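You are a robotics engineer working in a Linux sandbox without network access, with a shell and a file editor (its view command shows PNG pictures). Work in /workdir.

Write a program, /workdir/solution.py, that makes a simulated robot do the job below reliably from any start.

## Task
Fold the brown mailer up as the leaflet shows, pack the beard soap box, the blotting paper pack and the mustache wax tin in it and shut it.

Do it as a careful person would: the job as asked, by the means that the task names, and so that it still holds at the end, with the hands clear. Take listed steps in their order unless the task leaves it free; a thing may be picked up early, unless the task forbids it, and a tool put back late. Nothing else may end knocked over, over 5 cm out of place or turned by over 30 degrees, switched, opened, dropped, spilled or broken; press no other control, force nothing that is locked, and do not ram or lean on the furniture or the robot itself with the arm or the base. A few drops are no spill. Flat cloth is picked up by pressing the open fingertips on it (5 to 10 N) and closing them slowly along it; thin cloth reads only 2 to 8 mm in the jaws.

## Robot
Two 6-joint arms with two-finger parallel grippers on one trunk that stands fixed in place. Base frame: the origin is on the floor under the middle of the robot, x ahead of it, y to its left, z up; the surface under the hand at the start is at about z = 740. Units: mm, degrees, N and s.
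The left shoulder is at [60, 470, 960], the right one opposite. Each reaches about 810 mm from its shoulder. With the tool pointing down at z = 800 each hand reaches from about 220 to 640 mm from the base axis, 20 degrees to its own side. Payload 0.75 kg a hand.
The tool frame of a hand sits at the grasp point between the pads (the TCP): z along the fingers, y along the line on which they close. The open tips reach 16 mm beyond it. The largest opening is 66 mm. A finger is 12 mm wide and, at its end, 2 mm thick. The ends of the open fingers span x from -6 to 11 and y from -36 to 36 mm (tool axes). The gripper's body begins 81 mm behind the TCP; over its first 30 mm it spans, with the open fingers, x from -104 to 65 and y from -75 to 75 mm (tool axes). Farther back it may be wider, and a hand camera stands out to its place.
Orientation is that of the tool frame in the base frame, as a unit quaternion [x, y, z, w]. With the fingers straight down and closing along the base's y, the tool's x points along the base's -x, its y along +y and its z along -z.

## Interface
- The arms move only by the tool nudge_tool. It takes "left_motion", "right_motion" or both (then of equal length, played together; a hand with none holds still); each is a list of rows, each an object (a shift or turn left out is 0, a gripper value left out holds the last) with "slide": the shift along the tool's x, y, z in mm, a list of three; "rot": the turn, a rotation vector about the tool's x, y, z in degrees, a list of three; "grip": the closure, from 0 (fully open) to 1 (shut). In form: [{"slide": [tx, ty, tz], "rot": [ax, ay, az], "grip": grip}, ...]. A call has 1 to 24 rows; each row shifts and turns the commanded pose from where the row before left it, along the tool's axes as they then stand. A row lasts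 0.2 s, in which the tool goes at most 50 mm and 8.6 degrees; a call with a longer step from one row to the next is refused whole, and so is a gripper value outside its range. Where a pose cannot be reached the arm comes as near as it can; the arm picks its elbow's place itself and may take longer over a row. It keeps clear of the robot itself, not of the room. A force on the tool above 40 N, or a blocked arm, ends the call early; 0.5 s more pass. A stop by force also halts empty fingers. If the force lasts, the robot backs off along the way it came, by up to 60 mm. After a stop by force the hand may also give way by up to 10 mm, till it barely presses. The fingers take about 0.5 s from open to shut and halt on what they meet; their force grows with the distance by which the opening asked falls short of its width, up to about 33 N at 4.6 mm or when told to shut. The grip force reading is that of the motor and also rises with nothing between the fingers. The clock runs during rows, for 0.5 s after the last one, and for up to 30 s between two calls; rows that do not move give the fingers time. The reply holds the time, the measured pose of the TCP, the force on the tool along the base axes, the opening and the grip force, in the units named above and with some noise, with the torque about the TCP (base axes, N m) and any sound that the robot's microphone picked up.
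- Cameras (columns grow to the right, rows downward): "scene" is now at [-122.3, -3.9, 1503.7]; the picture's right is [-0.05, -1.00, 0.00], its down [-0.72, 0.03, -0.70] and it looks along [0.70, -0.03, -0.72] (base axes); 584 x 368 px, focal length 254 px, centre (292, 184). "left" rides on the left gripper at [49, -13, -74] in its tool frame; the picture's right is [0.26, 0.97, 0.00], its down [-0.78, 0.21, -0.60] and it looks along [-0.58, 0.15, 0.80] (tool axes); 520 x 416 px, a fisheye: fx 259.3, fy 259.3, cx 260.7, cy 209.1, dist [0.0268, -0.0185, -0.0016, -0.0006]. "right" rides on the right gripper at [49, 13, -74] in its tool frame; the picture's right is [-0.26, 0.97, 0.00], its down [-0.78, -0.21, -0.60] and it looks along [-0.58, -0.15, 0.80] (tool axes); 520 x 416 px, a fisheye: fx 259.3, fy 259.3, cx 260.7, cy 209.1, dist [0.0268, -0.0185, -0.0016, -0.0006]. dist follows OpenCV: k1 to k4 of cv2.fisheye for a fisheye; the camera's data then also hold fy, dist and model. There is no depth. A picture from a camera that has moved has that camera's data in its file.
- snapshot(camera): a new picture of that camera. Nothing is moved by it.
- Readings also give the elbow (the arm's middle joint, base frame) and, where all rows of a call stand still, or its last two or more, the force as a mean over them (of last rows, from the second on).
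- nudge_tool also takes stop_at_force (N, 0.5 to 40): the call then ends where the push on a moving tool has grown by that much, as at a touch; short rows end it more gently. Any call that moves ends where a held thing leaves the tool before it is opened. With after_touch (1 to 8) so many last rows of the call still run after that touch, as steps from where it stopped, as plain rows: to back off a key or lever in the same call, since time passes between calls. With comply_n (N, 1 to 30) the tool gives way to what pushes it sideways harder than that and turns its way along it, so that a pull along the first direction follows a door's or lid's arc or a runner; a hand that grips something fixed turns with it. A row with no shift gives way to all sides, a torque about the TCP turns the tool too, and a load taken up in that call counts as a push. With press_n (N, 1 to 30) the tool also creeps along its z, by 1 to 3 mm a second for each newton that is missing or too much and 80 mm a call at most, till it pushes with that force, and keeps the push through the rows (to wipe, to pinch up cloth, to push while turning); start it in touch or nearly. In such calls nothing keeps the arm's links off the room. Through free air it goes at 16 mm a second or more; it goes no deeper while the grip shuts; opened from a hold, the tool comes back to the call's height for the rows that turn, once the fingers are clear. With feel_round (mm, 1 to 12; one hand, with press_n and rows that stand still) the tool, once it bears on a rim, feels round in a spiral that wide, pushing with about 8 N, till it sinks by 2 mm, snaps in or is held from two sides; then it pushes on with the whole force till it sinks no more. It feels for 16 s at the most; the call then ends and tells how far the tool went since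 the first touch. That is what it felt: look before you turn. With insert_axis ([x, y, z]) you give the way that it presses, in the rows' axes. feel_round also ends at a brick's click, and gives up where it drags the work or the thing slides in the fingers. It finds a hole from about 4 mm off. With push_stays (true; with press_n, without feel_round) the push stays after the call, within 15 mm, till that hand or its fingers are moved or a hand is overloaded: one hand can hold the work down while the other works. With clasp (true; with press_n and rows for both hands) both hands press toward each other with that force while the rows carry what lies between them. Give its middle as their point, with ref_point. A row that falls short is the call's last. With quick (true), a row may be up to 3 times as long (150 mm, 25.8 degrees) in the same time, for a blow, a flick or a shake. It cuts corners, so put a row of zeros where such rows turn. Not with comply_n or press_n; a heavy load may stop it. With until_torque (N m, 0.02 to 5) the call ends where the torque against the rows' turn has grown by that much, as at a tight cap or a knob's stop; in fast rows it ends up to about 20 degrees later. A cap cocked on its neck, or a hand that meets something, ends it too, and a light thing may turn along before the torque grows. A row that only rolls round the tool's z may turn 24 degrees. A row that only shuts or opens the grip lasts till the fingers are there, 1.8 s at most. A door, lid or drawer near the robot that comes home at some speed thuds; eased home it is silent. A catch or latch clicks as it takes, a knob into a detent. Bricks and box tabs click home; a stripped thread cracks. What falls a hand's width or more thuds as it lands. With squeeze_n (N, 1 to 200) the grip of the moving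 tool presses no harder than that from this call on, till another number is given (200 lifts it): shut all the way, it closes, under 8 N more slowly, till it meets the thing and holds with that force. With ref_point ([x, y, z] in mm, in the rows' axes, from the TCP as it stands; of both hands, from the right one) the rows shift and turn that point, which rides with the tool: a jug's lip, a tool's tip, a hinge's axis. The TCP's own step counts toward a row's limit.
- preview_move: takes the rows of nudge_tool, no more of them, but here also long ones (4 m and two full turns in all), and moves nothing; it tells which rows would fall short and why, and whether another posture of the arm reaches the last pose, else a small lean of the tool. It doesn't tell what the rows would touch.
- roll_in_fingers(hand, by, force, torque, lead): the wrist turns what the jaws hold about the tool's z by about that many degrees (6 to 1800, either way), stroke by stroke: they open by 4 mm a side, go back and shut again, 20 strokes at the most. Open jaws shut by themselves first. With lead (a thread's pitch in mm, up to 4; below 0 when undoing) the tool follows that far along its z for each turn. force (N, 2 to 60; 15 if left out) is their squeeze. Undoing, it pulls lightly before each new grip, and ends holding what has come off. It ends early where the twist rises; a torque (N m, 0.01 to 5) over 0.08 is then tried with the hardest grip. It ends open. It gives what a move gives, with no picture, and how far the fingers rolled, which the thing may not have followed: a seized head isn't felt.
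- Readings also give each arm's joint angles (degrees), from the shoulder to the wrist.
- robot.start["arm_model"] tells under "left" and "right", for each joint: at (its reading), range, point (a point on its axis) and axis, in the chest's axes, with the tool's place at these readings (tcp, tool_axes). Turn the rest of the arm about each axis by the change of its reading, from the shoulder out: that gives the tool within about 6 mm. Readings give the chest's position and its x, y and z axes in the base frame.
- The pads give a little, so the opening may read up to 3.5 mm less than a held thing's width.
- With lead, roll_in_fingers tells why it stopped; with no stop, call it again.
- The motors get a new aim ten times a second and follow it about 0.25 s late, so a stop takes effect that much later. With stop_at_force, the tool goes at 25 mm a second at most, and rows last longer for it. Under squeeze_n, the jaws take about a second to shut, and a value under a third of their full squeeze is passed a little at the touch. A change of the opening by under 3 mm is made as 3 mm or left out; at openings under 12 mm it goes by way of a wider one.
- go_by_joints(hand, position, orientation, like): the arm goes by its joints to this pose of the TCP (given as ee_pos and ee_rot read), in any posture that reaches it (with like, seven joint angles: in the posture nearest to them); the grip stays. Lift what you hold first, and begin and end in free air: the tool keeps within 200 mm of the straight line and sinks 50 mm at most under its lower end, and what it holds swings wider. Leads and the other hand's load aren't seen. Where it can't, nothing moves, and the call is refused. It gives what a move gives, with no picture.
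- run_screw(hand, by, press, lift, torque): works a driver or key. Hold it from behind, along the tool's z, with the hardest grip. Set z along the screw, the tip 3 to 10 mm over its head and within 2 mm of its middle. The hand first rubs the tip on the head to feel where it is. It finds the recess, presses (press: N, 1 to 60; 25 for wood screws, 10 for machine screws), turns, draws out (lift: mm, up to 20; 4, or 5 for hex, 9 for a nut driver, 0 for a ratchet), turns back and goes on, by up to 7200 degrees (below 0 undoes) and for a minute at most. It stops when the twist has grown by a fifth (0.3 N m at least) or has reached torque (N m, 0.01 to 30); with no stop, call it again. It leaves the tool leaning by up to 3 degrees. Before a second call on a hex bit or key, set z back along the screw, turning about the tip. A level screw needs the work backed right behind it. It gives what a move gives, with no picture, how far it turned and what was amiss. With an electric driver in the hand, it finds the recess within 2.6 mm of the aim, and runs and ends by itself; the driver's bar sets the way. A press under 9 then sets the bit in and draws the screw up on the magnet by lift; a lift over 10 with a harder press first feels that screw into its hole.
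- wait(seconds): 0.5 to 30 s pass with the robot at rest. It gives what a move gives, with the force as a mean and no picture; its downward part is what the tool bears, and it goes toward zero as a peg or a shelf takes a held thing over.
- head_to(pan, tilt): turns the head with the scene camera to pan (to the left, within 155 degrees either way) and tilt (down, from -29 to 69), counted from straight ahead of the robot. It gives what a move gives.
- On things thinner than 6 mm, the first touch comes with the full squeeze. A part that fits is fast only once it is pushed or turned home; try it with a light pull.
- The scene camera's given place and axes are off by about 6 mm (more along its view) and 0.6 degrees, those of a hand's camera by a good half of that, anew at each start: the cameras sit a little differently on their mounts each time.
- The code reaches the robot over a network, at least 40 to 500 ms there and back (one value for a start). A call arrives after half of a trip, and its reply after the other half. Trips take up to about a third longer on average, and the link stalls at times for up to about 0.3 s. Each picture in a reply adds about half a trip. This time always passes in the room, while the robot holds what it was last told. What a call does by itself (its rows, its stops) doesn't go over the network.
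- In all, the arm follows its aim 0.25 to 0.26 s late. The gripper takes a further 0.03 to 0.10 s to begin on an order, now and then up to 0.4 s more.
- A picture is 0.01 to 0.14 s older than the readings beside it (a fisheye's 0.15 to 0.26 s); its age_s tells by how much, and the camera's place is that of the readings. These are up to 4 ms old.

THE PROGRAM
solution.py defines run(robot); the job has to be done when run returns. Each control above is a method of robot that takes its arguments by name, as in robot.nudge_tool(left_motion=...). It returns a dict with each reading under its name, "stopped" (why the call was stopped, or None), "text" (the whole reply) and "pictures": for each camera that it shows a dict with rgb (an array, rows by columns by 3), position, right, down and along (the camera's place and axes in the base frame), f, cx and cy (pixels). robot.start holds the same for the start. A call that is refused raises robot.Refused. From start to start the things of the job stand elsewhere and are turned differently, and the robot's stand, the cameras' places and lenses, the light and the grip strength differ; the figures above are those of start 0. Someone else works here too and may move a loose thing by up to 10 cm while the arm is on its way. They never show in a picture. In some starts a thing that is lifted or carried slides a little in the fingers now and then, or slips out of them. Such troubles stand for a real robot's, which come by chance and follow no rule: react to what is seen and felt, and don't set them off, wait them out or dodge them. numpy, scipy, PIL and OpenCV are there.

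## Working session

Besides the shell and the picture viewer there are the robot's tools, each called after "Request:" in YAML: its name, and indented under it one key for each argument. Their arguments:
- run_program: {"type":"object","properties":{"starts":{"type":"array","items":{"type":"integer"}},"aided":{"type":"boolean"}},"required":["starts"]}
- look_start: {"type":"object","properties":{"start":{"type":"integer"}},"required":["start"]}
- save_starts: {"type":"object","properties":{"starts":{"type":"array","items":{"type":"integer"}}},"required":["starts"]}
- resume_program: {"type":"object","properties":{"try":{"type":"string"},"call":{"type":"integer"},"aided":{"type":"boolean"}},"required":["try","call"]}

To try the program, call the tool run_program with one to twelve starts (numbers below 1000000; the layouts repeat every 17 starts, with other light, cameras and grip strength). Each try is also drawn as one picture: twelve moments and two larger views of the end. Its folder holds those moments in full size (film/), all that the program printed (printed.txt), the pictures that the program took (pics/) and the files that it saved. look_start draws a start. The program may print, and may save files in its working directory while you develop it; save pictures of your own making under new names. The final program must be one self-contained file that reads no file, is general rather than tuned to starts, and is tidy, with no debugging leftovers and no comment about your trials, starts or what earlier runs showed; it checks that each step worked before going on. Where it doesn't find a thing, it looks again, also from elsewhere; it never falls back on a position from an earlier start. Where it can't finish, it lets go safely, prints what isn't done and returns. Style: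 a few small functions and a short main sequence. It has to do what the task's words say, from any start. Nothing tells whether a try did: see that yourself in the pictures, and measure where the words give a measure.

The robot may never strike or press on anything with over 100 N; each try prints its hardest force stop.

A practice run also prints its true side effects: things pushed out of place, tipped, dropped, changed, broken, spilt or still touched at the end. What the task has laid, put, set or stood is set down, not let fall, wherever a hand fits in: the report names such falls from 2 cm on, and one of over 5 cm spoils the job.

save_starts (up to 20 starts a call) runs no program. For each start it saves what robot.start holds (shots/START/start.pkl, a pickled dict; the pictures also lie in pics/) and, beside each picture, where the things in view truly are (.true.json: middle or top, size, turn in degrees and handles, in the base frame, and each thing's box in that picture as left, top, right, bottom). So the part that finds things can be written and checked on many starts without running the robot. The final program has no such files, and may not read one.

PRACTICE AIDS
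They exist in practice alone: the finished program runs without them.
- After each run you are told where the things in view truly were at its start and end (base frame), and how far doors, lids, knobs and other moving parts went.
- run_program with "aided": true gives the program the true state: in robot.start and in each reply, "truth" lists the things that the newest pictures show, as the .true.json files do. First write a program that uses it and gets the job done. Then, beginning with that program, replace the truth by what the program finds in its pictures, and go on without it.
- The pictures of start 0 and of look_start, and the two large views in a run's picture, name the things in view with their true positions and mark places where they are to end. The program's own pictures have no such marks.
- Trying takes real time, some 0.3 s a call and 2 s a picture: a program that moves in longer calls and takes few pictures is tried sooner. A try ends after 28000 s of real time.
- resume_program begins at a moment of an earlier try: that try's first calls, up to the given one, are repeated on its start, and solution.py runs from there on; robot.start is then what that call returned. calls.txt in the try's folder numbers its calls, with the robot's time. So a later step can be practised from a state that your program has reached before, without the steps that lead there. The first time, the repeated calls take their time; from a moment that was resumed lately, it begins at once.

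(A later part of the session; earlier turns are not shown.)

Request:
run_program:
  starts: [47,48,49,50,51,52,53,54,55,56]
  aided: true

```text
start 47: the program ran to its end; ended at 1999 s after 1126 calls; force stops 0; side effects: none; picture: runs/056_start47/film.png
truly, at the start (base frame, mm): brown mailer middle [325.0, 42.0, 741.0], turned -66.0 degrees; beard soap box middle [464.0, 296.0, 750.0], turned 58.0 degrees; brown mailer inside top [329.0, 44.0, 743.0], turned -66.0 degrees; blotting paper pack middle [521.0, 386.0, 749.0], turned -4.0 degrees; mustache wax tin middle [406.0, -266.0, 749.0], turned 111.0 degrees; brown mailer right outer wall middle [377.0, -72.0, 741.0], turned to -0.0 degrees (shut 90.0, open 0.0); brown mailer right front ear middle [294.0, -99.0, 741.0], turned to -0.0 degrees (shut 90.0, open 0.0); brown mailer right wall top middle [391.0, -104.0, 741.0], turned to 0.0 degrees (shut 90.0, open 0.0); brown mailer right inner wall middle [405.0, -135.0, 741.0], turned to 0.0 degrees (shut 90.0, open 0.0); brown mailer right back ear middle [452.0, -27.0, 741.0], turned to 0.0 degrees (shut 90.0, open 0.0); brown mailer front wall middle [245.0, 6.0, 741.0], turned to 0.0 degrees (shut 90.0, open 0.0); brown mailer back wall middle [406.0, 78.0, 741.0], turned to -0.0 degrees (shut 90.0, open 0.0); brown mailer left back ear middle [357.0, 182.0, 741.0], turned to 0.0 degrees (shut 90.0, open 0.0); brown mailer right lid wing middle [528.0, 18.0, 741.0], turned to 0.0 degrees (shut 90.0, open 0.0); brown mailer left inner wall middle [245.0, 219.0, 741.0], turned to 0.0 degrees (shut 90.0, open 0.0); brown mailer left wall top middle [259.0, 188.0, 741.0], turned to 0.0 degrees (shut 90.0, open 0.0)
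truly, at the end (base frame, mm): brown mailer left wall top middle [371.0, 97.0, 805.0], turned to 89.3 degrees (shut 90.0, open 0.0); brown mailer right wall top middle [368.0, -83.0, 804.0], turned to 94.8 degrees (shut 90.0, open 0.0); brown mailer left outer wall middle [371.0, 100.0, 773.0], turned to 89.6 degrees (shut 90.0, open 0.0); brown mailer left lid wing middle [372.0, 88.0, 779.0], turned to 91.9 degrees (shut 90.0, open 0.0); brown mailer right outer wall middle [368.0, -87.0, 773.0], turned to 89.6 degrees (shut 90.0, open 0.0); brown mailer left inner wall middle [371.0, 93.0, 774.0], turned to 90.1 degrees (shut 90.0, open 0.0); brown mailer right lid wing middle [369.0, -75.0, 779.0], turned to 90.9 degrees (shut 90.0, open 0.0); brown mailer right inner wall middle [368.0, -80.0, 773.0], turned to 84.7 degrees (shut 90.0, open 0.0); brown mailer lid middle [370.0, 7.0, 802.0], turned to 91.4 degrees (shut 90.0, open 0.0); brown mailer front wall middle [312.0, 8.0, 773.0], turned to 89.4 degrees (shut 90.0, open 0.0); brown mailer back wall middle [425.0, 6.0, 773.0], turned to 90.9 degrees (shut 90.0, open 0.0)
truly, parts that move: brown mailer right outer wall turns from 90 (shut) to 0 (open) degrees: -0 at the start, -0.1 to 90.4 on the way, 89.6 at the end; brown mailer right front ear turns from 90 (shut) to 0 (open) degrees: -0 at the start, -68.5 to 155.5 on the way, 89.5 at the end; brown mailer right wall top turns from 90 (shut) to 0 (open) degrees: 0 at the start, 0 to 98.8 on the way, 94.8 at the end; brown mailer right inner wall turns from 90 (shut) to 0 (open) degrees: 0 at the start, -0.1 to 109.2 on the way, 84.7 at the end; brown mailer right back ear turns from 90 (shut) to 0 (open) degrees: 0 at the start, -65.9 to 155.5 on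 the way, 89.5 at the end; brown mailer front wall turns from 90 (shut) to 0 (open) degrees: 0 at the start, 0 to 158 on the way, 89.4 at the end; brown mailer back wall turns from 90 (shut) to 0 (open) degrees: -0 at the start, -0 to 158.6 on the way, 90.9 at the end; brown mailer left back ear turns from 90 (shut) to 0 (open) degrees: 0 at the start, -65.9 to 154.8 on the way, 89.5 at the end

start 48: the program ran to its end; ended at 1898 s after 1141 calls; force stops 1, the hardest at 40 N; side effects: none; picture: runs/056_start48/film.png
truly, at the start (base frame, mm): brown mailer middle [351.0, 27.0, 741.0], turned -101.0 degrees; beard soap box middle [591.0, 330.0, 750.0], turned -143.0 degrees; brown mailer inside top [355.0, 27.0, 743.0], turned -101.0 degrees; blotting paper pack middle [361.0, 319.0, 749.0], turned 75.0 degrees; mustache wax tin middle [457.0, -262.0, 749.0], turned -69.0 degrees; brown mailer right outer wall middle [327.0, -95.0, 741.0], turned to -0.0 degrees (shut 90.0, open 0.0); brown mailer right wall top middle [321.0, -130.0, 741.0], turned to 0.0 degrees (shut 90.0, open 0.0); brown mailer right back ear middle [414.0, -102.0, 741.0], turned to 0.0 degrees (shut 90.0, open 0.0); brown mailer right front ear middle [244.0, -69.0, 741.0], turned to -0.0 degrees (shut 90.0, open 0.0); brown mailer right inner wall middle [314.0, -163.0, 741.0], turned to 0.0 degrees (shut 90.0, open 0.0); brown mailer back wall middle [438.0, 11.0, 741.0], turned to -0.0 degrees (shut 90.0, open 0.0); brown mailer front wall middle [265.0, 44.0, 741.0], turned to 0.0 degrees (shut 90.0, open 0.0); brown mailer right lid wing middle [503.0, -109.0, 741.0], turned to 0.0 degrees (shut 90.0, open 0.0); brown mailer left inner wall middle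 [388.0, 218.0, 741.0], turned to 0.0 degrees (shut 90.0, open 0.0); brown mailer lid middle [522.0, -6.0, 741.0], turned to -0.0 degrees (shut 90.0, open 0.0); brown mailer left wall top middle [382.0, 184.0, 741.0], turned to 0.0 degrees (shut 90.0, open 0.0)
truly, at the end (base frame, mm): brown mailer left wall top middle [361.0, 108.0, 805.0], turned to 90.2 degrees (shut 90.0, open 0.0); brown mailer right wall top middle [363.0, -72.0, 805.0], turned to 88.9 degrees (shut 90.0, open 0.0); brown mailer left outer wall middle [360.0, 112.0, 773.0], turned to 89.6 degrees (shut 90.0, open 0.0); brown mailer left lid wing middle [362.0, 99.0, 779.0], turned to 92.6 degrees (shut 90.0, open 0.0); brown mailer left inner wall middle [361.0, 105.0, 774.0], turned to 89.2 degrees (shut 90.0, open 0.0); brown mailer right outer wall middle [363.0, -75.0, 773.0], turned to 89.6 degrees (shut 90.0, open 0.0); brown mailer right lid wing middle [364.0, -63.0, 779.0], turned to 91.8 degrees (shut 90.0, open 0.0); brown mailer right inner wall middle [363.0, -68.0, 774.0], turned to 90.4 degrees (shut 90.0, open 0.0); brown mailer lid middle [362.0, 18.0, 802.0], turned to 91.4 degrees (shut 90.0, open 0.0); brown mailer front wall middle [305.0, 17.0, 773.0], turned to 89.4 degrees (shut 90.0, open 0.0); brown mailer back wall middle [418.0, 19.0, 773.0], turned to 90.9 degrees (shut 90.0, open 0.0)
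truly, parts that move: brown mailer right outer wall turns from 90 (shut) to 0 (open) degrees: -0 at the start, -0.1 to 90.4 on the way, 89.6 at the end; brown mailer right wall top turns from 90 (shut) to 0 (open) degrees: 0 at the start, 0 to 99.4 on the way, 88.9 at the end; brown mailer right back ear turns from 90 (shut) to 0 (open) degrees: 0 at the start, -48.1 to 151.3 on the way, 89.5 at the end; brown mailer right front ear turns from 90 (shut) to 0 (open) degrees: -0 at the start, -69.4 to 159 on the way, 89.5 at the end; brown mailer right inner wall turns from 90 (shut) to 0 (open) degrees: 0 at the start, -0.1 to 110.4 on the way, 90.4 at the end; brown mailer back wall turns from 90 (shut) to 0 (open) degrees: -0 at the start, -0 to 153.1 on the way, 90.9 at the end; brown mailer front wall turns from 90 (shut) to 0 (open) degrees: 0 at the start, 0 to 158.3 on the way, 89.4 at the end; brown mailer right lid wing turns from 90 (shut) to 0 (open) degrees: 0 at the start, 0 to 157.4 on the way, 91.8 at the end

start 49: the program ran to its end; ended at 1892 s after 1063 calls; force stops 0; side effects: none; picture: runs/056_start49/film.png
truly, at the start (base frame, mm): brown mailer middle [318.0, -7.0, 741.0], turned -86.0 degrees; beard soap box middle [407.0, 363.0, 750.0], turned -117.0 degrees; brown mailer inside top [322.0, -7.0, 743.0], turned -86.0 degrees; blotting paper pack middle [553.0, 312.0, 749.0], turned 105.0 degrees; mustache wax tin middle [384.0, -289.0, 749.0], turned -163.0 degrees; brown mailer right outer wall middle [326.0, -132.0, 741.0], turned to -0.0 degrees (shut 90.0, open 0.0); brown mailer right wall top middle [328.0, -167.0, 741.0], turned to 0.0 degrees (shut 90.0, open 0.0); brown mailer right back ear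 middle [412.0, -116.0, 741.0], turned to 0.0 degrees (shut 90.0, open 0.0); brown mailer right front ear middle [239.0, -128.0, 741.0], turned to -0.0 degrees (shut 90.0, open 0.0); brown mailer right inner wall middle [331.0, -201.0, 741.0], turned to 0.0 degrees (shut 90.0, open 0.0); brown mailer back wall middle [406.0, -1.0, 741.0], turned to -0.0 degrees (shut 90.0, open 0.0); brown mailer front wall middle [230.0, -13.0, 741.0], turned to 0.0 degrees (shut 90.0, open 0.0); brown mailer right lid wing middle [499.0, -101.0, 741.0], turned to 0.0 degrees (shut 90.0, open 0.0); brown mailer left inner wall middle [305.0, 186.0, 741.0], turned to 0.0 degrees (shut 90.0, open 0.0); brown mailer left wall top middle [307.0, 152.0, 741.0], turned to 0.0 degrees (shut 90.0, open 0.0); brown mailer left outer wall middle [309.0, 117.0, 741.0], turned to -0.0 degrees (shut 90.0, open 0.0)
truly, at the end (base frame, mm): brown mailer right wall top middle [360.0, -89.0, 804.0], turned to 93.7 degrees (shut 90.0, open 0.0); brown mailer left wall top middle [362.0, 91.0, 805.0], turned to 89.0 degrees (shut 90.0, open 0.0); brown mailer right outer wall middle [360.0, -93.0, 773.0], turned to 89.6 degrees (shut 90.0, open 0.0); brown mailer right lid wing middle [361.0, -80.0, 779.0], turned to 93.0 degrees (shut 90.0, open 0.0); brown mailer right inner wall middle [360.0, -85.0, 773.0], turned to 85.6 degrees (shut 90.0, open 0.0); brown mailer left outer wall middle [362.0, 94.0, 773.0], turned to 89.6 degrees (shut 90.0, open 0.0); brown mailer left lid wing middle [363.0, 82.0, 779.0], turned to 93.3 degrees (shut 90.0, open 0.0); brown mailer left inner wall middle [362.0, 87.0, 774.0], turned to 90.4 degrees (shut 90.0, open 0.0); brown mailer lid middle [362.0, 1.0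, 802.0], turned to 91.4 degrees (shut 90.0, open 0.0); brown mailer front wall middle [304.0, 2.0, 773.0], turned to 89.4 degrees (shut 90.0, open 0.0); brown mailer back wall middle [417.0, 0.0, 773.0], turned to 90.9 degrees (shut 90.0, open 0.0); leaflet middle [722.0, 97.0, 873.0], turned -88.0 degrees
truly, parts that move: brown mailer right outer wall turns from 90 (shut) to 0 (open) degrees: -0 at the start, -0.1 to 90.4 on the way, 89.6 at the end; brown mailer right wall top turns from 90 (shut) to 0 (open) degrees: 0 at the start, 0 to 99.3 on the way, 93.7 at the end; brown mailer right back ear turns from 90 (shut) to 0 (open) degrees: 0 at the start, -63.3 to 158 on the way, 89.5 at the end; brown mailer right front ear turns from 90 (shut) to 0 (open) degrees: -0 at the start, -68 to 153.2 on the way, 89.5 at the end; brown mailer right inner wall turns from 90 (shut) to 0 (open) degrees: 0 at the start, -0.1 to 110.3 on the way, 85.6 at the end; brown mailer back wall turns from 90 (shut) to 0 (open) degrees: -0 at the start, -0 to 157.8 on the way, 90.9 at the end; brown mailer front wall turns from 90 (shut) to 0 (open) degrees: 0 at the start, 0 to 157.9 on the way, 89.4 at the end; brown mailer right lid wing turns from 90 (shut) to 0 (open) degrees: 0 at the start, 0 to 159 on the way, 93 at the end

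start 50: the program ran to its end; ended at 1738 s after 1104 calls; force stops 0; side effects: none; picture: runs/056_start50/film.png
truly, at the start (base frame, mm): brown mailer middle [338.0, 62.0, 741.0], turned -125.0 degrees; beard soap box middle [393.0, 386.0, 750.0], turned -134.0 degrees; brown mailer inside top [341.0, 60.0, 743.0], turned -125.0 degrees; blotting paper pack middle [291.0, 294.0, 749.0], turned 72.0 degrees; mustache wax tin middle [463.0, -222.0, 749.0], turned -35.0 degrees; brown mailer back wall middle [410.0, 12.0, 741.0], turned to -0.0 degrees (shut 90.0, open 0.0); brown mailer right back ear middle [344.0, -81.0, 741.0], turned to 0.0 degrees (shut 90.0, open 0.0); brown mailer right outer wall middle [267.0, -41.0, 741.0], turned to -0.0 degrees (shut 90.0, open 0.0); brown mailer right wall top middle [247.0, -69.0, 741.0], turned to 0.0 degrees (shut 90.0, open 0.0); brown mailer right lid wing middle [422.0, -123.0, 741.0], turned to 0.0 degrees (shut 90.0, open 0.0); brown mailer lid middle [482.0, -37.0, 741.0], turned to -0.0 degrees (shut 90.0, open 0.0); brown mailer right inner wall middle [228.0, -98.0, 741.0], turned to 0.0 degrees (shut 90.0, open 0.0); brown mailer front wall middle [266.0, 112.0, 741.0], turned to 0.0 degrees (shut 90.0, open 0.0); brown mailer right front ear middle [201.0, 17.0, 741.0], turned to -0.0 degrees (shut 90.0, open 0.0); brown mailer left back ear middle [474.0, 108.0, 741.0], turned to 0.0 degrees (shut 90.0, open 0.0); brown mailer left outer wall middle [409.0, 165.0, 741.0], turned to -0.0 degrees (shut 90.0, open 0.0)
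truly, at the end (base frame, mm): brown mailer left wall top middle [359.0, 106.0, 805.0], turned to 88.9 degrees (shut 90.0, open 0.0); brown mailer right wall top middle [362.0, -74.0, 804.0], turned to 94.2 degrees (shut 90.0, open 0.0); brown mailer left outer wall middle [359.0, 109.0, 773.0], turned to 89.6 degrees (shut 90.0, open 0.0); brown mailer left lid wing middle [360.0, 98.0, 779.0], turned to 90.4 degrees (shut 90.0, open 0.0); brown mailer right outer wall middle [362.0, -78.0, 773.0], turned to 89.6 degrees (shut 90.0, open 0.0); brown mailer left inner wall middle [359.0, 102.0, 774.0], turned to 90.4 degrees (shut 90.0, open 0.0); brown mailer right lid wing middle [363.0, -65.0, 779.0], turned to 92.5 degrees (shut 90.0, open 0.0); brown mailer right inner wall middle [362.0, -71.0, 773.0], turned to 85.1 degrees (shut 90.0, open 0.0); brown mailer lid middle [361.0, 16.0, 802.0], turned to 91.4 degrees (shut 90.0, open 0.0); brown mailer front wall middle [304.0, 15.0, 773.0], turned to 89.4 degrees (shut 90.0, open 0.0); brown mailer back wall middle [416.0, 17.0, 773.0], turned to 90.9 degrees (shut 90.0, open 0.0)
truly, parts that move: brown mailer back wall turns from 90 (shut) to 0 (open) degrees: -0 at the start, -0 to 158.3 on the way, 90.9 at the end; brown mailer right back ear turns from 90 (shut) to 0 (open) degrees: 0 at the start, -64.6 to 158.6 on the way, 89.5 at the end; brown mailer right outer wall turns from 90 (shut) to 0 (open) degrees: -0 at the start, -0.1 to 90.4 on the way, 89.6 at the end; brown mailer right wall top turns from 90 (shut) to 0 (open) degrees: 0 at the start, 0 to 99 on the way, 94.2 at the end; brown mailer right lid wing turns from 90 (shut) to 0 (open) degrees: 0 at the start, -0.8 to 158.7 on the way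, 92.5 at the end; brown mailer lid turns from 90 (shut) to 0 (open) degrees: -0 at the start, -10.5 to 91.5 on the way, 91.4 at the end; brown mailer right inner wall turns from 90 (shut) to 0 (open) degrees: 0 at the start, -0.1 to 105 on the way, 85.1 at the end; brown mailer front wall turns from 90 (shut) to 0 (open) degrees: 0 at the start, 0 to 155.9 on the way, 89.4 at the end

start 51: the program ran to its end; ended at 1589 s after 1038 calls; force stops 1, the hardest at 40 N; side effects: none; picture: runs/056_start51/film.png
truly, at the start (base frame, mm): brown mailer middle [321.0, 63.0, 741.0], turned -73.0 degrees; beard soap box middle [294.0, 372.0, 750.0], turned -165.0 degrees; brown mailer inside top [324.0, 64.0, 743.0], turned -73.0 degrees; blotting paper pack middle [563.0, 300.0, 749.0], turned 128.0 degrees; mustache wax tin middle [278.0, -214.0, 749.0], turned -14.0 degrees; brown mailer right outer wall middle [358.0, -57.0, 741.0], turned to -0.0 degrees (shut 90.0, open 0.0); brown mailer right wall top middle [368.0, -90.0, 741.0], turned to 0.0 degrees (shut 90.0, open 0.0); brown mailer right back ear middle [437.0, -21.0, 741.0], turned to 0.0 degrees (shut 90.0, open 0.0); brown mailer right front ear middle [272.0, -72.0, 741.0], turned to -0.0 degrees (shut 90.0, open 0.0); brown mailer right inner wall middle [378.0, -123.0, 741.0], turned to 0.0 degrees (shut 90.0, open 0.0); brown mailer back wall middle [405.0, 89.0, 741.0], turned to -0.0 degrees (shut 90.0, open 0.0); brown mailer front wall middle [237.0, 37.0, 741.0], turned to 0.0 degrees (shut 90.0, open 0.0); brown mailer left lid wing middle [457.0, 215.0, 741.0], turned to 0.0 degrees (shut 90.0, open 0.0); brown mailer left back ear middle [369.0, 198.0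, 741.0], turned to 0.0 degrees (shut 90.0, open 0.0); brown mailer left inner wall middle [263.0, 248.0, 741.0], turned to 0.0 degrees (shut 90.0, open 0.0); brown mailer right lid wing middle [519.0, 14.0, 741.0], turned to 0.0 degrees (shut 90.0, open 0.0)
truly, at the end (base frame, mm): brown mailer middle [368.0, 13.0, 741.0], turned -89.0 degrees; beard soap box middle [372.0, 61.0, 753.0], turned 4.0 degrees; brown mailer inside top [372.0, 13.0, 743.0], turned -89.0 degrees; blotting paper pack middle [549.0, 369.0, 749.0], turned 121.0 degrees; mustache wax tin middle [385.0, -32.0, 752.0], turned 36.0 degrees; brown mailer left lid wing middle [423.0, 120.0, 860.0], turned to 0.4 degrees (shut 90.0, open 0.0); brown mailer right lid wing middle [428.0, -91.0, 860.0], turned to -0.1 degrees (shut 90.0, open 0.0); brown mailer left wall top middle [366.0, 103.0, 805.0], turned to 90.4 degrees (shut 90.0, open 0.0); brown mailer right wall top middle [370.0, -77.0, 805.0], turned to 88.7 degrees (shut 90.0, open 0.0); brown mailer tuck flap middle [426.0, 14.0, 942.0], turned to 0.2 degrees (shut 90.0, open 0.0); brown mailer left outer wall middle [366.0, 107.0, 773.0], turned to 89.6 degrees (shut 90.0, open 0.0); brown mailer left inner wall middle [366.0, 99.0, 773.0], turned to 89.0 degrees (shut 90.0, open 0.0); brown mailer right outer wall middle [371.0, -80.0, 773.0], turned to 89.6 degrees (shut 90.0, open 0.0); brown mailer right inner wall middle [370.0, -73.0, 774.0], turned to 90.7 degrees (shut 90.0, open 0.0); brown mailer lid middle [426.0, 14.0, 859.0], turned to 0.2 degrees (shut 90.0, open 0.0); brown mailer front wall middle [312.0, 12.0, 773.0], turned to 89.8 degrees (shut 90.0, open 0.0)
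truly, parts that move: brown mailer right outer wall turns from 90 (shut) to 0 (open) degrees: -0 at the start, -0.1 to 90.4 on the way, 89.6 at the end; brown mailer right wall top turns from 90 (shut) to 0 (open) degrees: 0 at the start, 0 to 99.2 on the way, 88.7 at the end; brown mailer right back ear turns from 90 (shut) to 0 (open) degrees: 0 at the start, -44.6 to 151.3 on the way, 89.5 at the end; brown mailer right front ear turns from 90 (shut) to 0 (open) degrees: -0 at the start, -68.1 to 153.7 on the way, 89.5 at the end; brown mailer right inner wall turns from 90 (shut) to 0 (open) degrees: 0 at the start, -0.1 to 111.1 on the way, 90.7 at the end; brown mailer back wall turns from 90 (shut) to 0 (open) degrees: -0 at the start, -0 to 152.1 on the way, 89.4 at the end; brown mailer front wall turns from 90 (shut) to 0 (open) degrees: 0 at the start, 0 to 157.9 on the way, 89.8 at the end; brown mailer left lid wing turns from 90 (shut) to 0 (open) degrees: 0 at the start, -0.5 to 11.1 on the way, 0.4 at the end

start 52: the program ran to its end; ended at 1833 s after 1132 calls; force stops 0; side effects: none; picture: runs/056_start52/film.png
truly, at the start (base frame, mm): brown mailer middle [326.0, 64.0, 741.0], turned -79.0 degrees; beard soap box middle [432.0, 296.0, 750.0], turned -54.0 degrees; brown mailer inside top [330.0, 65.0, 743.0], turned -79.0 degrees; blotting paper pack middle [487.0, 422.0, 749.0], turned -43.0 degrees; mustache wax tin middle [432.0, -266.0, 749.0], turned 56.0 degrees; brown mailer left inner wall middle [289.0, 255.0, 741.0], turned to 0.0 degrees (shut 90.0, open 0.0); brown mailer left back ear middle [389.0, 193.0, 741.0], turned to 0.0 degrees (shut 90.0, open 0.0); brown mailer left wall top middle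 [295.0, 221.0, 741.0], turned to 0.0 degrees (shut 90.0, open 0.0); brown mailer left lid wing middle [477.0, 201.0, 741.0], turned to 0.0 degrees (shut 90.0, open 0.0); brown mailer left outer wall middle [302.0, 187.0, 741.0], turned to -0.0 degrees (shut 90.0, open 0.0); brown mailer right front ear middle [263.0, -65.0, 741.0], turned to -0.0 degrees (shut 90.0, open 0.0); brown mailer left front ear middle [219.0, 161.0, 741.0], turned to -0.0 degrees (shut 90.0, open 0.0); brown mailer right outer wall middle [349.0, -59.0, 741.0], turned to -0.0 degrees (shut 90.0, open 0.0); brown mailer back wall middle [412.0, 81.0, 741.0], turned to -0.0 degrees (shut 90.0, open 0.0); brown mailer right wall top middle [356.0, -93.0, 741.0], turned to 0.0 degrees (shut 90.0, open 0.0); brown mailer lid middle [497.0, 97.0, 741.0], turned to -0.0 degrees (shut 90.0, open 0.0)
truly, at the end (base frame, mm): brown mailer left wall top middle [357.0, 103.0, 805.0], turned to 88.0 degrees (shut 90.0, open 0.0); brown mailer right wall top middle [359.0, -78.0, 805.0], turned to 89.5 degrees (shut 90.0, open 0.0); brown mailer left outer wall middle [357.0, 106.0, 773.0], turned to 89.6 degrees (shut 90.0, open 0.0); brown mailer left lid wing middle [358.0, 94.0, 779.0], turned to 92.3 degrees (shut 90.0, open 0.0); brown mailer left inner wall middle [357.0, 99.0, 774.0], turned to 91.3 degrees (shut 90.0, open 0.0); brown mailer right outer wall middle [359.0, -81.0, 773.0], turned to 89.6 degrees (shut 90.0, open 0.0); brown mailer right lid wing middle [360.0, -68.0, 779.0], turned to 93.2 degrees (shut 90.0, open 0.0); brown mailer right inner wall middle [359.0, -74.0, 774.0], turned to 89.9 degrees (shut 90.0, open 0.0); brown mailer lid middle [359.0, 13.0, 802.0], turned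 to 91.4 degrees (shut 90.0, open 0.0); brown mailer front wall middle [301.0, 12.0, 773.0], turned to 89.4 degrees (shut 90.0, open 0.0); brown mailer back wall middle [414.0, 13.0, 773.0], turned to 90.9 degrees (shut 90.0, open 0.0)
truly, parts that move: brown mailer left inner wall turns from 90 (shut) to 0 (open) degrees: 0 at the start, -0.1 to 110.1 on the way, 91.3 at the end; brown mailer left back ear turns from 90 (shut) to 0 (open) degrees: 0 at the start, -62.8 to 152.8 on the way, 89.5 at the end; brown mailer left wall top turns from 90 (shut) to 0 (open) degrees: 0 at the start, 0 to 99.3 on the way, 88 at the end; brown mailer left lid wing turns from 90 (shut) to 0 (open) degrees: 0 at the start, -0.2 to 158.3 on the way, 92.3 at the end; brown mailer left outer wall turns from 90 (shut) to 0 (open) degrees: -0 at the start, -0 to 90.5 on the way, 89.6 at the end; brown mailer right front ear turns from 90 (shut) to 0 (open) degrees: -0 at the start, -70.6 to 156 on the way, 89.5 at the end; brown mailer left front ear turns from 90 (shut) to 0 (open) degrees: -0 at the start, -70.6 to 160.7 on the way, 89.5 at the end; brown mailer right outer wall turns from 90 (shut) to 0 (open) degrees: -0 at the start, -0.1 to 90.4 on the way, 89.6 at the end

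start 53: the program ran to its end; ended at 1957 s after 1157 calls; force stops 1, the hardest at 40 N; side effects: none; picture: runs/056_start53/film.png
truly, at the start (base frame, mm): brown mailer middle [304.0, 24.0, 741.0], turned -53.0 degrees; beard soap box middle [506.0, 433.0, 750.0], turned -14.0 degrees; brown mailer inside top [307.0, 26.0, 743.0], turned -53.0 degrees; blotting paper pack middle [417.0, 326.0, 749.0], turned 148.0 degrees; mustache wax tin middle [507.0, -234.0, 749.0], turned -134.0 degrees; brown mailer right outer wall middle [379.0, -76.0, 741.0], turned to -0.0 degrees (shut 90.0, open 0.0); brown mailer right wall top middle [400.0, -104.0, 741.0], turned to 0.0 degrees (shut 90.0, open 0.0); brown mailer right front ear middle [303.0, -120.0, 741.0], turned to -0.0 degrees (shut 90.0, open 0.0); brown mailer right back ear middle [442.0, -16.0, 741.0], turned to 0.0 degrees (shut 90.0, open 0.0); brown mailer right inner wall middle [420.0, -132.0, 741.0], turned to 0.0 degrees (shut 90.0, open 0.0); brown mailer front wall middle [234.0, -29.0, 741.0], turned to 0.0 degrees (shut 90.0, open 0.0); brown mailer back wall middle [375.0, 77.0, 741.0], turned to -0.0 degrees (shut 90.0, open 0.0); brown mailer right lid wing middle [507.0, 44.0, 741.0], turned to 0.0 degrees (shut 90.0, open 0.0); brown mailer lid middle [444.0, 128.0, 741.0], turned to -0.0 degrees (shut 90.0, open 0.0); brown mailer left outer wall middle [229.0, 124.0, 741.0], turned to -0.0 degrees (shut 90.0, open 0.0); brown mailer left front ear middle [166.0, 64.0, 741.0], turned to -0.0 degrees (shut 90.0, open 0.0)
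truly, at the end (base frame, mm): brown mailer left wall top middle [359.0, 108.0, 804.0], turned to 92.4 degrees (shut 90.0, open 0.0); brown mailer right wall top middle [364.0, -73.0, 805.0], turned to 88.8 degrees (shut 90.0, open 0.0); brown mailer left outer wall middle [358.0, 111.0, 773.0], turned to 89.6 degrees (shut 90.0, open 0.0); brown mailer left lid wing middle [360.0, 98.0, 779.0], turned to 94.0 degrees (shut 90.0, open 0.0); brown mailer left inner wall middle [359.0, 104.0, 773.0], turned to 86.9 degrees (shut 90.0, open 0.0); brown mailer right outer wall middle [364.0, -76.0, 773.0], turned to 89.6 degrees (shut 90.0, open 0.0); brown mailer right lid wing middle [365.0, -63.0, 779.0], turned to 91.9 degrees (shut 90.0, open 0.0); brown mailer right inner wall middle [364.0, -69.0, 774.0], turned to 90.5 degrees (shut 90.0, open 0.0); brown mailer lid middle [362.0, 18.0, 802.0], turned to 91.4 degrees (shut 90.0, open 0.0); brown mailer front wall middle [304.0, 16.0, 773.0], turned to 89.4 degrees (shut 90.0, open 0.0); brown mailer back wall middle [417.0, 19.0, 773.0], turned to 90.9 degrees (shut 90.0, open 0.0); leaflet middle [718.0, 75.0, 873.0], turned -87.0 degrees
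truly, parts that move: brown mailer right outer wall turns from 90 (shut) to 0 (open) degrees: -0 at the start, -0.1 to 90.4 on the way, 89.6 at the end; brown mailer right wall top turns from 90 (shut) to 0 (open) degrees: 0 at the start, 0 to 99.7 on the way, 88.8 at the end; brown mailer right front ear turns from 90 (shut) to 0 (open) degrees: -0 at the start, -68.2 to 149.8 on the way, 89.5 at the end; brown mailer right back ear turns from 90 (shut) to 0 (open) degrees: 0 at the start, -59.7 to 154.4 on the way, 89.5 at the end; brown mailer right inner wall turns from 90 (shut) to 0 (open) degrees: 0 at the start, -0.1 to 110.6 on the way, 90.5 at the end; brown mailer front wall turns from 90 (shut) to 0 (open) degrees: 0 at the start, 0 to 157.9 on the way, 89.4 at the end; brown mailer back wall turns from 90 (shut) to 0 (open) degrees: -0 at the start, -0 to 156.8 on the way, 90.9 at the end; brown mailer right lid wing turns from 90 (shut) to 0 (open) degrees: 0 at the start, 0 to 157.5 on the way, 91.9 at the end

start 54: the program ran to its end; ended at 1920 s after 1144 calls; force stops 0; side effects: none; picture: runs/056_start54/film.png
truly, at the start (base frame, mm): brown mailer middle [262.0, 169.0, 741.0], turned -58.0 degrees; beard soap box middle [298.0, 400.0, 750.0], turned 59.0 degrees; brown mailer inside top [265.0, 172.0, 743.0], turned -58.0 degrees; blotting paper pack middle [432.0, 460.0, 749.0], turned 112.0 degrees; mustache wax tin middle [362.0, -213.0, 749.0], turned -57.0 degrees; brown mailer right front ear middle [249.0, 26.0, 741.0], turned to -0.0 degrees (shut 90.0, open 0.0); brown mailer right outer wall middle [328.0, 63.0, 741.0], turned to -0.0 degrees (shut 90.0, open 0.0); brown mailer right wall top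 middle [346.0, 34.0, 741.0], turned to 0.0 degrees (shut 90.0, open 0.0); brown mailer right inner wall middle [364.0, 5.0, 741.0], turned to 0.0 degrees (shut 90.0, open 0.0); brown mailer front wall middle [187.0, 123.0, 741.0], turned to 0.0 degrees (shut 90.0, open 0.0); brown mailer right back ear middle [396.0, 118.0, 741.0], turned to 0.0 degrees (shut 90.0, open 0.0); brown mailer back wall middle [337.0, 216.0, 741.0], turned to -0.0 degrees (shut 90.0, open 0.0); brown mailer right lid wing middle [466.0, 172.0, 741.0], turned to 0.0 degrees (shut 90.0, open 0.0); brown mailer left outer wall middle [196.0, 276.0, 741.0], turned to -0.0 degrees (shut 90.0, open 0.0); brown mailer lid middle [410.0, 262.0, 741.0], turned to -0.0 degrees (shut 90.0, open 0.0); brown mailer left back ear middle [275.0, 313.0, 741.0], turned to 0.0 degrees (shut 90.0, open 0.0)
truly, at the end (base frame, mm): brown mailer middle [309.0, -92.0, 835.0], turned 85.0 degrees; brown mailer inside top [305.0, -93.0, 835.0], turned 85.0 degrees; brown mailer right wall top middle [304.0, -154.0, 925.0], turned to 91.5 degrees (shut 90.0, open 0.0); brown mailer right outer wall middle [307.0, -122.0, 929.0], turned to 89.6 degrees (shut 90.0, open 0.0); brown mailer right lid wing middle [305.0, -129.0, 916.0], turned to 92.6 degrees (shut 90.0, open 0.0); brown mailer right inner wall middle [307.0, -123.0, 921.0], turned to 87.9 degrees (shut 90.0, open 0.0); brown mailer lid middle [304.0, -152.0, 835.0], turned to 91.1 degrees (shut 90.0, open 0.0); brown mailer tuck flap middle [360.0, -127.0, 835.0], turned to 88.5 degrees (shut 90.0, open 0.0); brown mailer front wall middle [364.0, -127.0, 835.0], turned to 89.4 degrees (shut 90.0, open 0.0); brown mailer back wall middle [251.0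, -119.0, 835.0], turned to 90.9 degrees (shut 90.0, open 0.0); brown mailer left wall top middle [304.0, -155.0, 745.0], turned to 89.2 degrees (shut 90.0, open 0.0); brown mailer left inner wall middle [307.0, -124.0, 748.0], turned to 91.2 degrees (shut 90.0, open 0.0); brown mailer left outer wall middle [307.0, -124.0, 741.0], turned to 89.6 degrees (shut 90.0, open 0.0); leaflet middle [707.0, 107.0, 873.0], turned -92.0 degrees
truly, parts that move: brown mailer right front ear turns from 90 (shut) to 0 (open) degrees: -0 at the start, -66.7 to 146.4 on the way, 89.5 at the end; brown mailer right outer wall turns from 90 (shut) to 0 (open) degrees: -0 at the start, -0.1 to 90.4 on the way, 89.6 at the end; brown mailer right wall top turns from 90 (shut) to 0 (open) degrees: 0 at the start, 0 to 99.2 on the way, 91.5 at the end; brown mailer right inner wall turns from 90 (shut) to 0 (open) degrees: 0 at the start, -0.1 to 108.5 on the way, 87.9 at the end; brown mailer front wall turns from 90 (shut) to 0 (open) degrees: 0 at the start, 0 to 157.5 on the way, 89.4 at the end; brown mailer right back ear turns from 90 (shut) to 0 (open) degrees: 0 at the start, -67.9 to 154.2 on the way, 89.5 at the end; brown mailer back wall turns from 90 (shut) to 0 (open) degrees: -0 at the start, -0 to 159.2 on the way, 90.9 at the end; brown mailer right lid wing turns from 90 (shut) to 0 (open) degrees: 0 at the start, -1.2 to 158.8 on the way, 92.6 at the end

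start 55: the program ran to its end; ended at 1985 s after 1082 calls; force stops 0; side effects: none; picture: runs/056_start55/film.png
truly, at the start (base frame, mm): brown mailer middle [298.0, 93.0, 741.0], turned -116.0 degrees; beard soap box middle [472.0, 318.0, 750.0], turned 56.0 degrees; brown mailer inside top [301.0, 91.0, 743.0], turned -116.0 degrees; blotting paper pack middle [363.0, 453.0, 749.0], turned 28.0 degrees; mustache wax tin middle [289.0, -332.0, 749.0], turned 94.0 degrees; brown mailer right back ear middle [324.0, -49.0, 741.0], turned to 0.0 degrees (shut 90.0, open 0.0); brown mailer back wall middle [377.0, 54.0, 741.0], turned to -0.0 degrees (shut 90.0, open 0.0); brown mailer right lid wing middle [408.0, -79.0, 741.0], turned to 0.0 degrees (shut 90.0, open 0.0); brown mailer lid middle [454.0, 15.0, 741.0], turned to -0.0 degrees (shut 90.0, open 0.0); brown mailer right outer wall middle [242.0, -19.0, 741.0], turned to -0.0 degrees (shut 90.0, open 0.0); brown mailer left inner wall middle [384.0, 267.0, 741.0], turned to 0.0 degrees (shut 90.0, open 0.0); brown mailer left wall top middle [368.0, 236.0, 741.0], turned to 0.0 degrees (shut 90.0, open 0.0); brown mailer left front ear middle [271.0, 234.0, 741.0], turned to -0.0 degrees (shut 90.0, open 0.0); brown mailer left outer wall middle [353.0, 205.0, 741.0], turned to -0.0 degrees (shut 90.0, open 0.0); brown mailer right wall top middle [227.0, -50.0, 741.0], turned to 0.0 degrees (shut 90.0, open 0.0); brown mailer right inner wall middle [211.0, -81.0, 741.0], turned to 0.0 degrees (shut 90.0, open 0.0)
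truly, at the end (base frame, mm): brown mailer left wall top middle [369.0, 105.0, 805.0], turned to 90.1 degrees (shut 90.0, open 0.0); brown mailer right wall top middle [368.0, -75.0, 804.0], turned to 94.9 degrees (shut 90.0, open 0.0); brown mailer left outer wall middle [369.0, 108.0, 773.0], turned to 89.6 degrees (shut 90.0, open 0.0); brown mailer left lid wing middle [370.0, 96.0, 779.0], turned to 92.2 degrees (shut 90.0, open 0.0); brown mailer left inner wall middle [369.0, 101.0, 774.0], turned to 89.2 degrees (shut 90.0, open 0.0); brown mailer right outer wall middle [368.0, -79.0, 773.0], turned to 89.6 degrees (shut 90.0, open 0.0); brown mailer right lid wing middle [369.0, -66.0, 779.0], turned to 93.3 degrees (shut 90.0, open 0.0); brown mailer right inner wall middle [368.0, -72.0, 773.0], turned to 84.9 degrees (shut 90.0, open 0.0); brown mailer lid middle [369.0, 15.0, 802.0], turned to 91.4 degrees (shut 90.0, open 0.0); brown mailer front wall middle [312.0, 15.0, 773.0], turned to 89.4 degrees (shut 90.0, open 0.0); brown mailer back wall middle [424.0, 15.0, 773.0], turned to 90.9 degrees (shut 90.0, open 0.0)
truly, parts that move: brown mailer right back ear turns from 90 (shut) to 0 (open) degrees: 0 at the start, -46.4 to 153.8 on the way, 89.5 at the end; brown mailer back wall turns from 90 (shut) to 0 (open) degrees: -0 at the start, -0 to 152.6 on the way, 90.9 at the end; brown mailer right lid wing turns from 90 (shut) to 0 (open) degrees: 0 at the start, -0.8 to 159.5 on the way, 93.3 at the end; brown mailer lid turns from 90 (shut) to 0 (open) degrees: -0 at the start, -3.8 to 91.5 on the way, 91.4 at the end; brown mailer right outer wall turns from 90 (shut) to 0 (open) degrees: -0 at the start, -0.1 to 90.4 on the way, 89.6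 at the end; brown mailer left inner wall turns from 90 (shut) to 0 (open) degrees: 0 at the start, -0.1 to 104 on the way, 89.2 at the end; brown mailer left wall top turns from 90 (shut) to 0 (open) degrees: 0 at the start, 0 to 99 on the way, 90.1 at the end; brown mailer left front ear turns from 90 (shut) to 0 (open) degrees: -0 at the start, -67.3 to 160.4 on the way, 89.5 at the end

start 56: the program ran to its end; ended at 1332 s after 713 calls; force stops 2, the hardest at 42 N; side effects: none; picture: runs/056_start56/film.png
truly, at the start (base frame, mm): brown mailer middle [286.0, -6.0, 741.0], turned -73.0 degrees; beard soap box middle [555.0, 398.0, 750.0], turned 2.0 degrees; brown mailer inside top [290.0, -5.0, 743.0], turned -73.0 degrees; blotting paper pack middle [320.0, 297.0, 749.0], turned 103.0 degrees; mustache wax tin middle [311.0, -330.0, 749.0], turned -166.0 degrees; brown mailer left back ear middle [335.0, 129.0, 741.0], turned to 0.0 degrees (shut 90.0, open 0.0); brown mailer left lid wing middle [423.0, 146.0, 741.0], turned to 0.0 degrees (shut 90.0, open 0.0); brown mailer left wall top middle [239.0, 147.0, 741.0], turned to 0.0 degrees (shut 90.0, open 0.0); brown mailer left inner wall middle [229.0, 180.0, 741.0], turned to 0.0 degrees (shut 90.0, open 0.0); brown mailer left outer wall middle [250.0, 114.0, 741.0], turned to -0.0 degrees (shut 90.0, open 0.0); brown mailer right outer wall middle [323.0, -125.0, 741.0], turned to -0.0 degrees (shut 90.0, open 0.0); brown mailer lid middle [453.0, 45.0, 741.0], turned to -0.0 degrees (shut 90.0, open 0.0); brown mailer right back ear middle [403.0, -90.0, 741.0], turned to 0.0 degrees (shut 90.0, open 0.0); brown mailer back wall middle [370.0, 20.0, 741.0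], turned to -0.0 degrees (shut 90.0, open 0.0); brown mailer right wall top middle [333.0, -159.0, 741.0], turned to 0.0 degrees (shut 90.0, open 0.0); brown mailer right inner wall middle [343.0, -192.0, 741.0], turned to 0.0 degrees (shut 90.0, open 0.0)
truly, at the end (base frame, mm): brown mailer middle [380.0, 33.0, 741.0], turned -96.0 degrees; brown mailer inside top [384.0, 32.0, 743.0], turned -96.0 degrees; blotting paper pack middle [325.0, 361.0, 749.0], turned 115.0 degrees; mustache wax tin middle [311.0, -360.0, 749.0], turned -170.0 degrees; brown mailer left lid wing middle [454.0, 131.0, 860.0], turned to 0.0 degrees (shut 90.0, open 0.0); brown mailer right lid wing middle [433.0, -78.0, 860.0], turned to -0.0 degrees (shut 90.0, open 0.0); brown mailer left inner wall middle [394.0, 175.0, 796.0], turned to 62.9 degrees (shut 90.0, open 0.0); brown mailer right inner wall middle [362.0, -153.0, 781.0], turned to 0.8 degrees (shut 90.0, open 0.0); brown mailer left wall top middle [395.0, 186.0, 766.0], turned to 33.7 degrees (shut 90.0, open 0.0); brown mailer tuck flap middle [449.0, 26.0, 942.0], turned to -0.5 degrees (shut 90.0, open 0.0); brown mailer right wall top middle [365.0, -121.0, 767.0], turned to 1.1 degrees (shut 90.0, open 0.0); brown mailer left front ear middle [357.0, 124.0, 772.0], turned to 93.4 degrees (shut 90.0, open 0.0); brown mailer left outer wall middle [392.0, 155.0, 752.0], turned to 19.8 degrees (shut 90.0, open 0.0); brown mailer left back ear middle [422.0, 118.0, 773.0], turned to 90.6 degrees (shut 90.0, open 0.0); brown mailer lid middle [443.0, 26.0, 859.0], turned to -0.1 degrees (shut 90.0, open 0.0); brown mailer right front ear middle [338.0, -59.0, 772.0], turned to 77.9 degrees (shut 90.0, open 0.0)
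truly, parts that move: brown mailer left back ear turns from 90 (shut) to 0 (open) degrees: 0 at the start, -68.8 to 155.2 on the way, 90.6 at the end; brown mailer left lid wing turns from 90 (shut) to 0 (open) degrees: 0 at the start, -0.4 to 11.6 on the way, 0 at the end; brown mailer left wall top turns from 90 (shut) to 0 (open) degrees: 0 at the start, -0.6 to 60.5 on the way, 33.7 at the end; brown mailer left inner wall turns from 90 (shut) to 0 (open) degrees: 0 at the start, -0.1 to 136.2 on the way, 62.9 at the end; brown mailer left outer wall turns from 90 (shut) to 0 (open) degrees: -0 at the start, -0 to 91.1 on the way, 19.8 at the end; brown mailer right outer wall turns from 90 (shut) to 0 (open) degrees: -0 at the start, -0.1 to 49.1 on the way, 22.6 at the end; brown mailer lid turns from 90 (shut) to 0 (open) degrees: -0 at the start, -12.8 to 13.3 on the way, -0.1 at the end; brown mailer right back ear turns from 90 (shut) to 0 (open) degrees: 0 at the start, -68.8 to 155.8 on the way, 90.5 at the end
```

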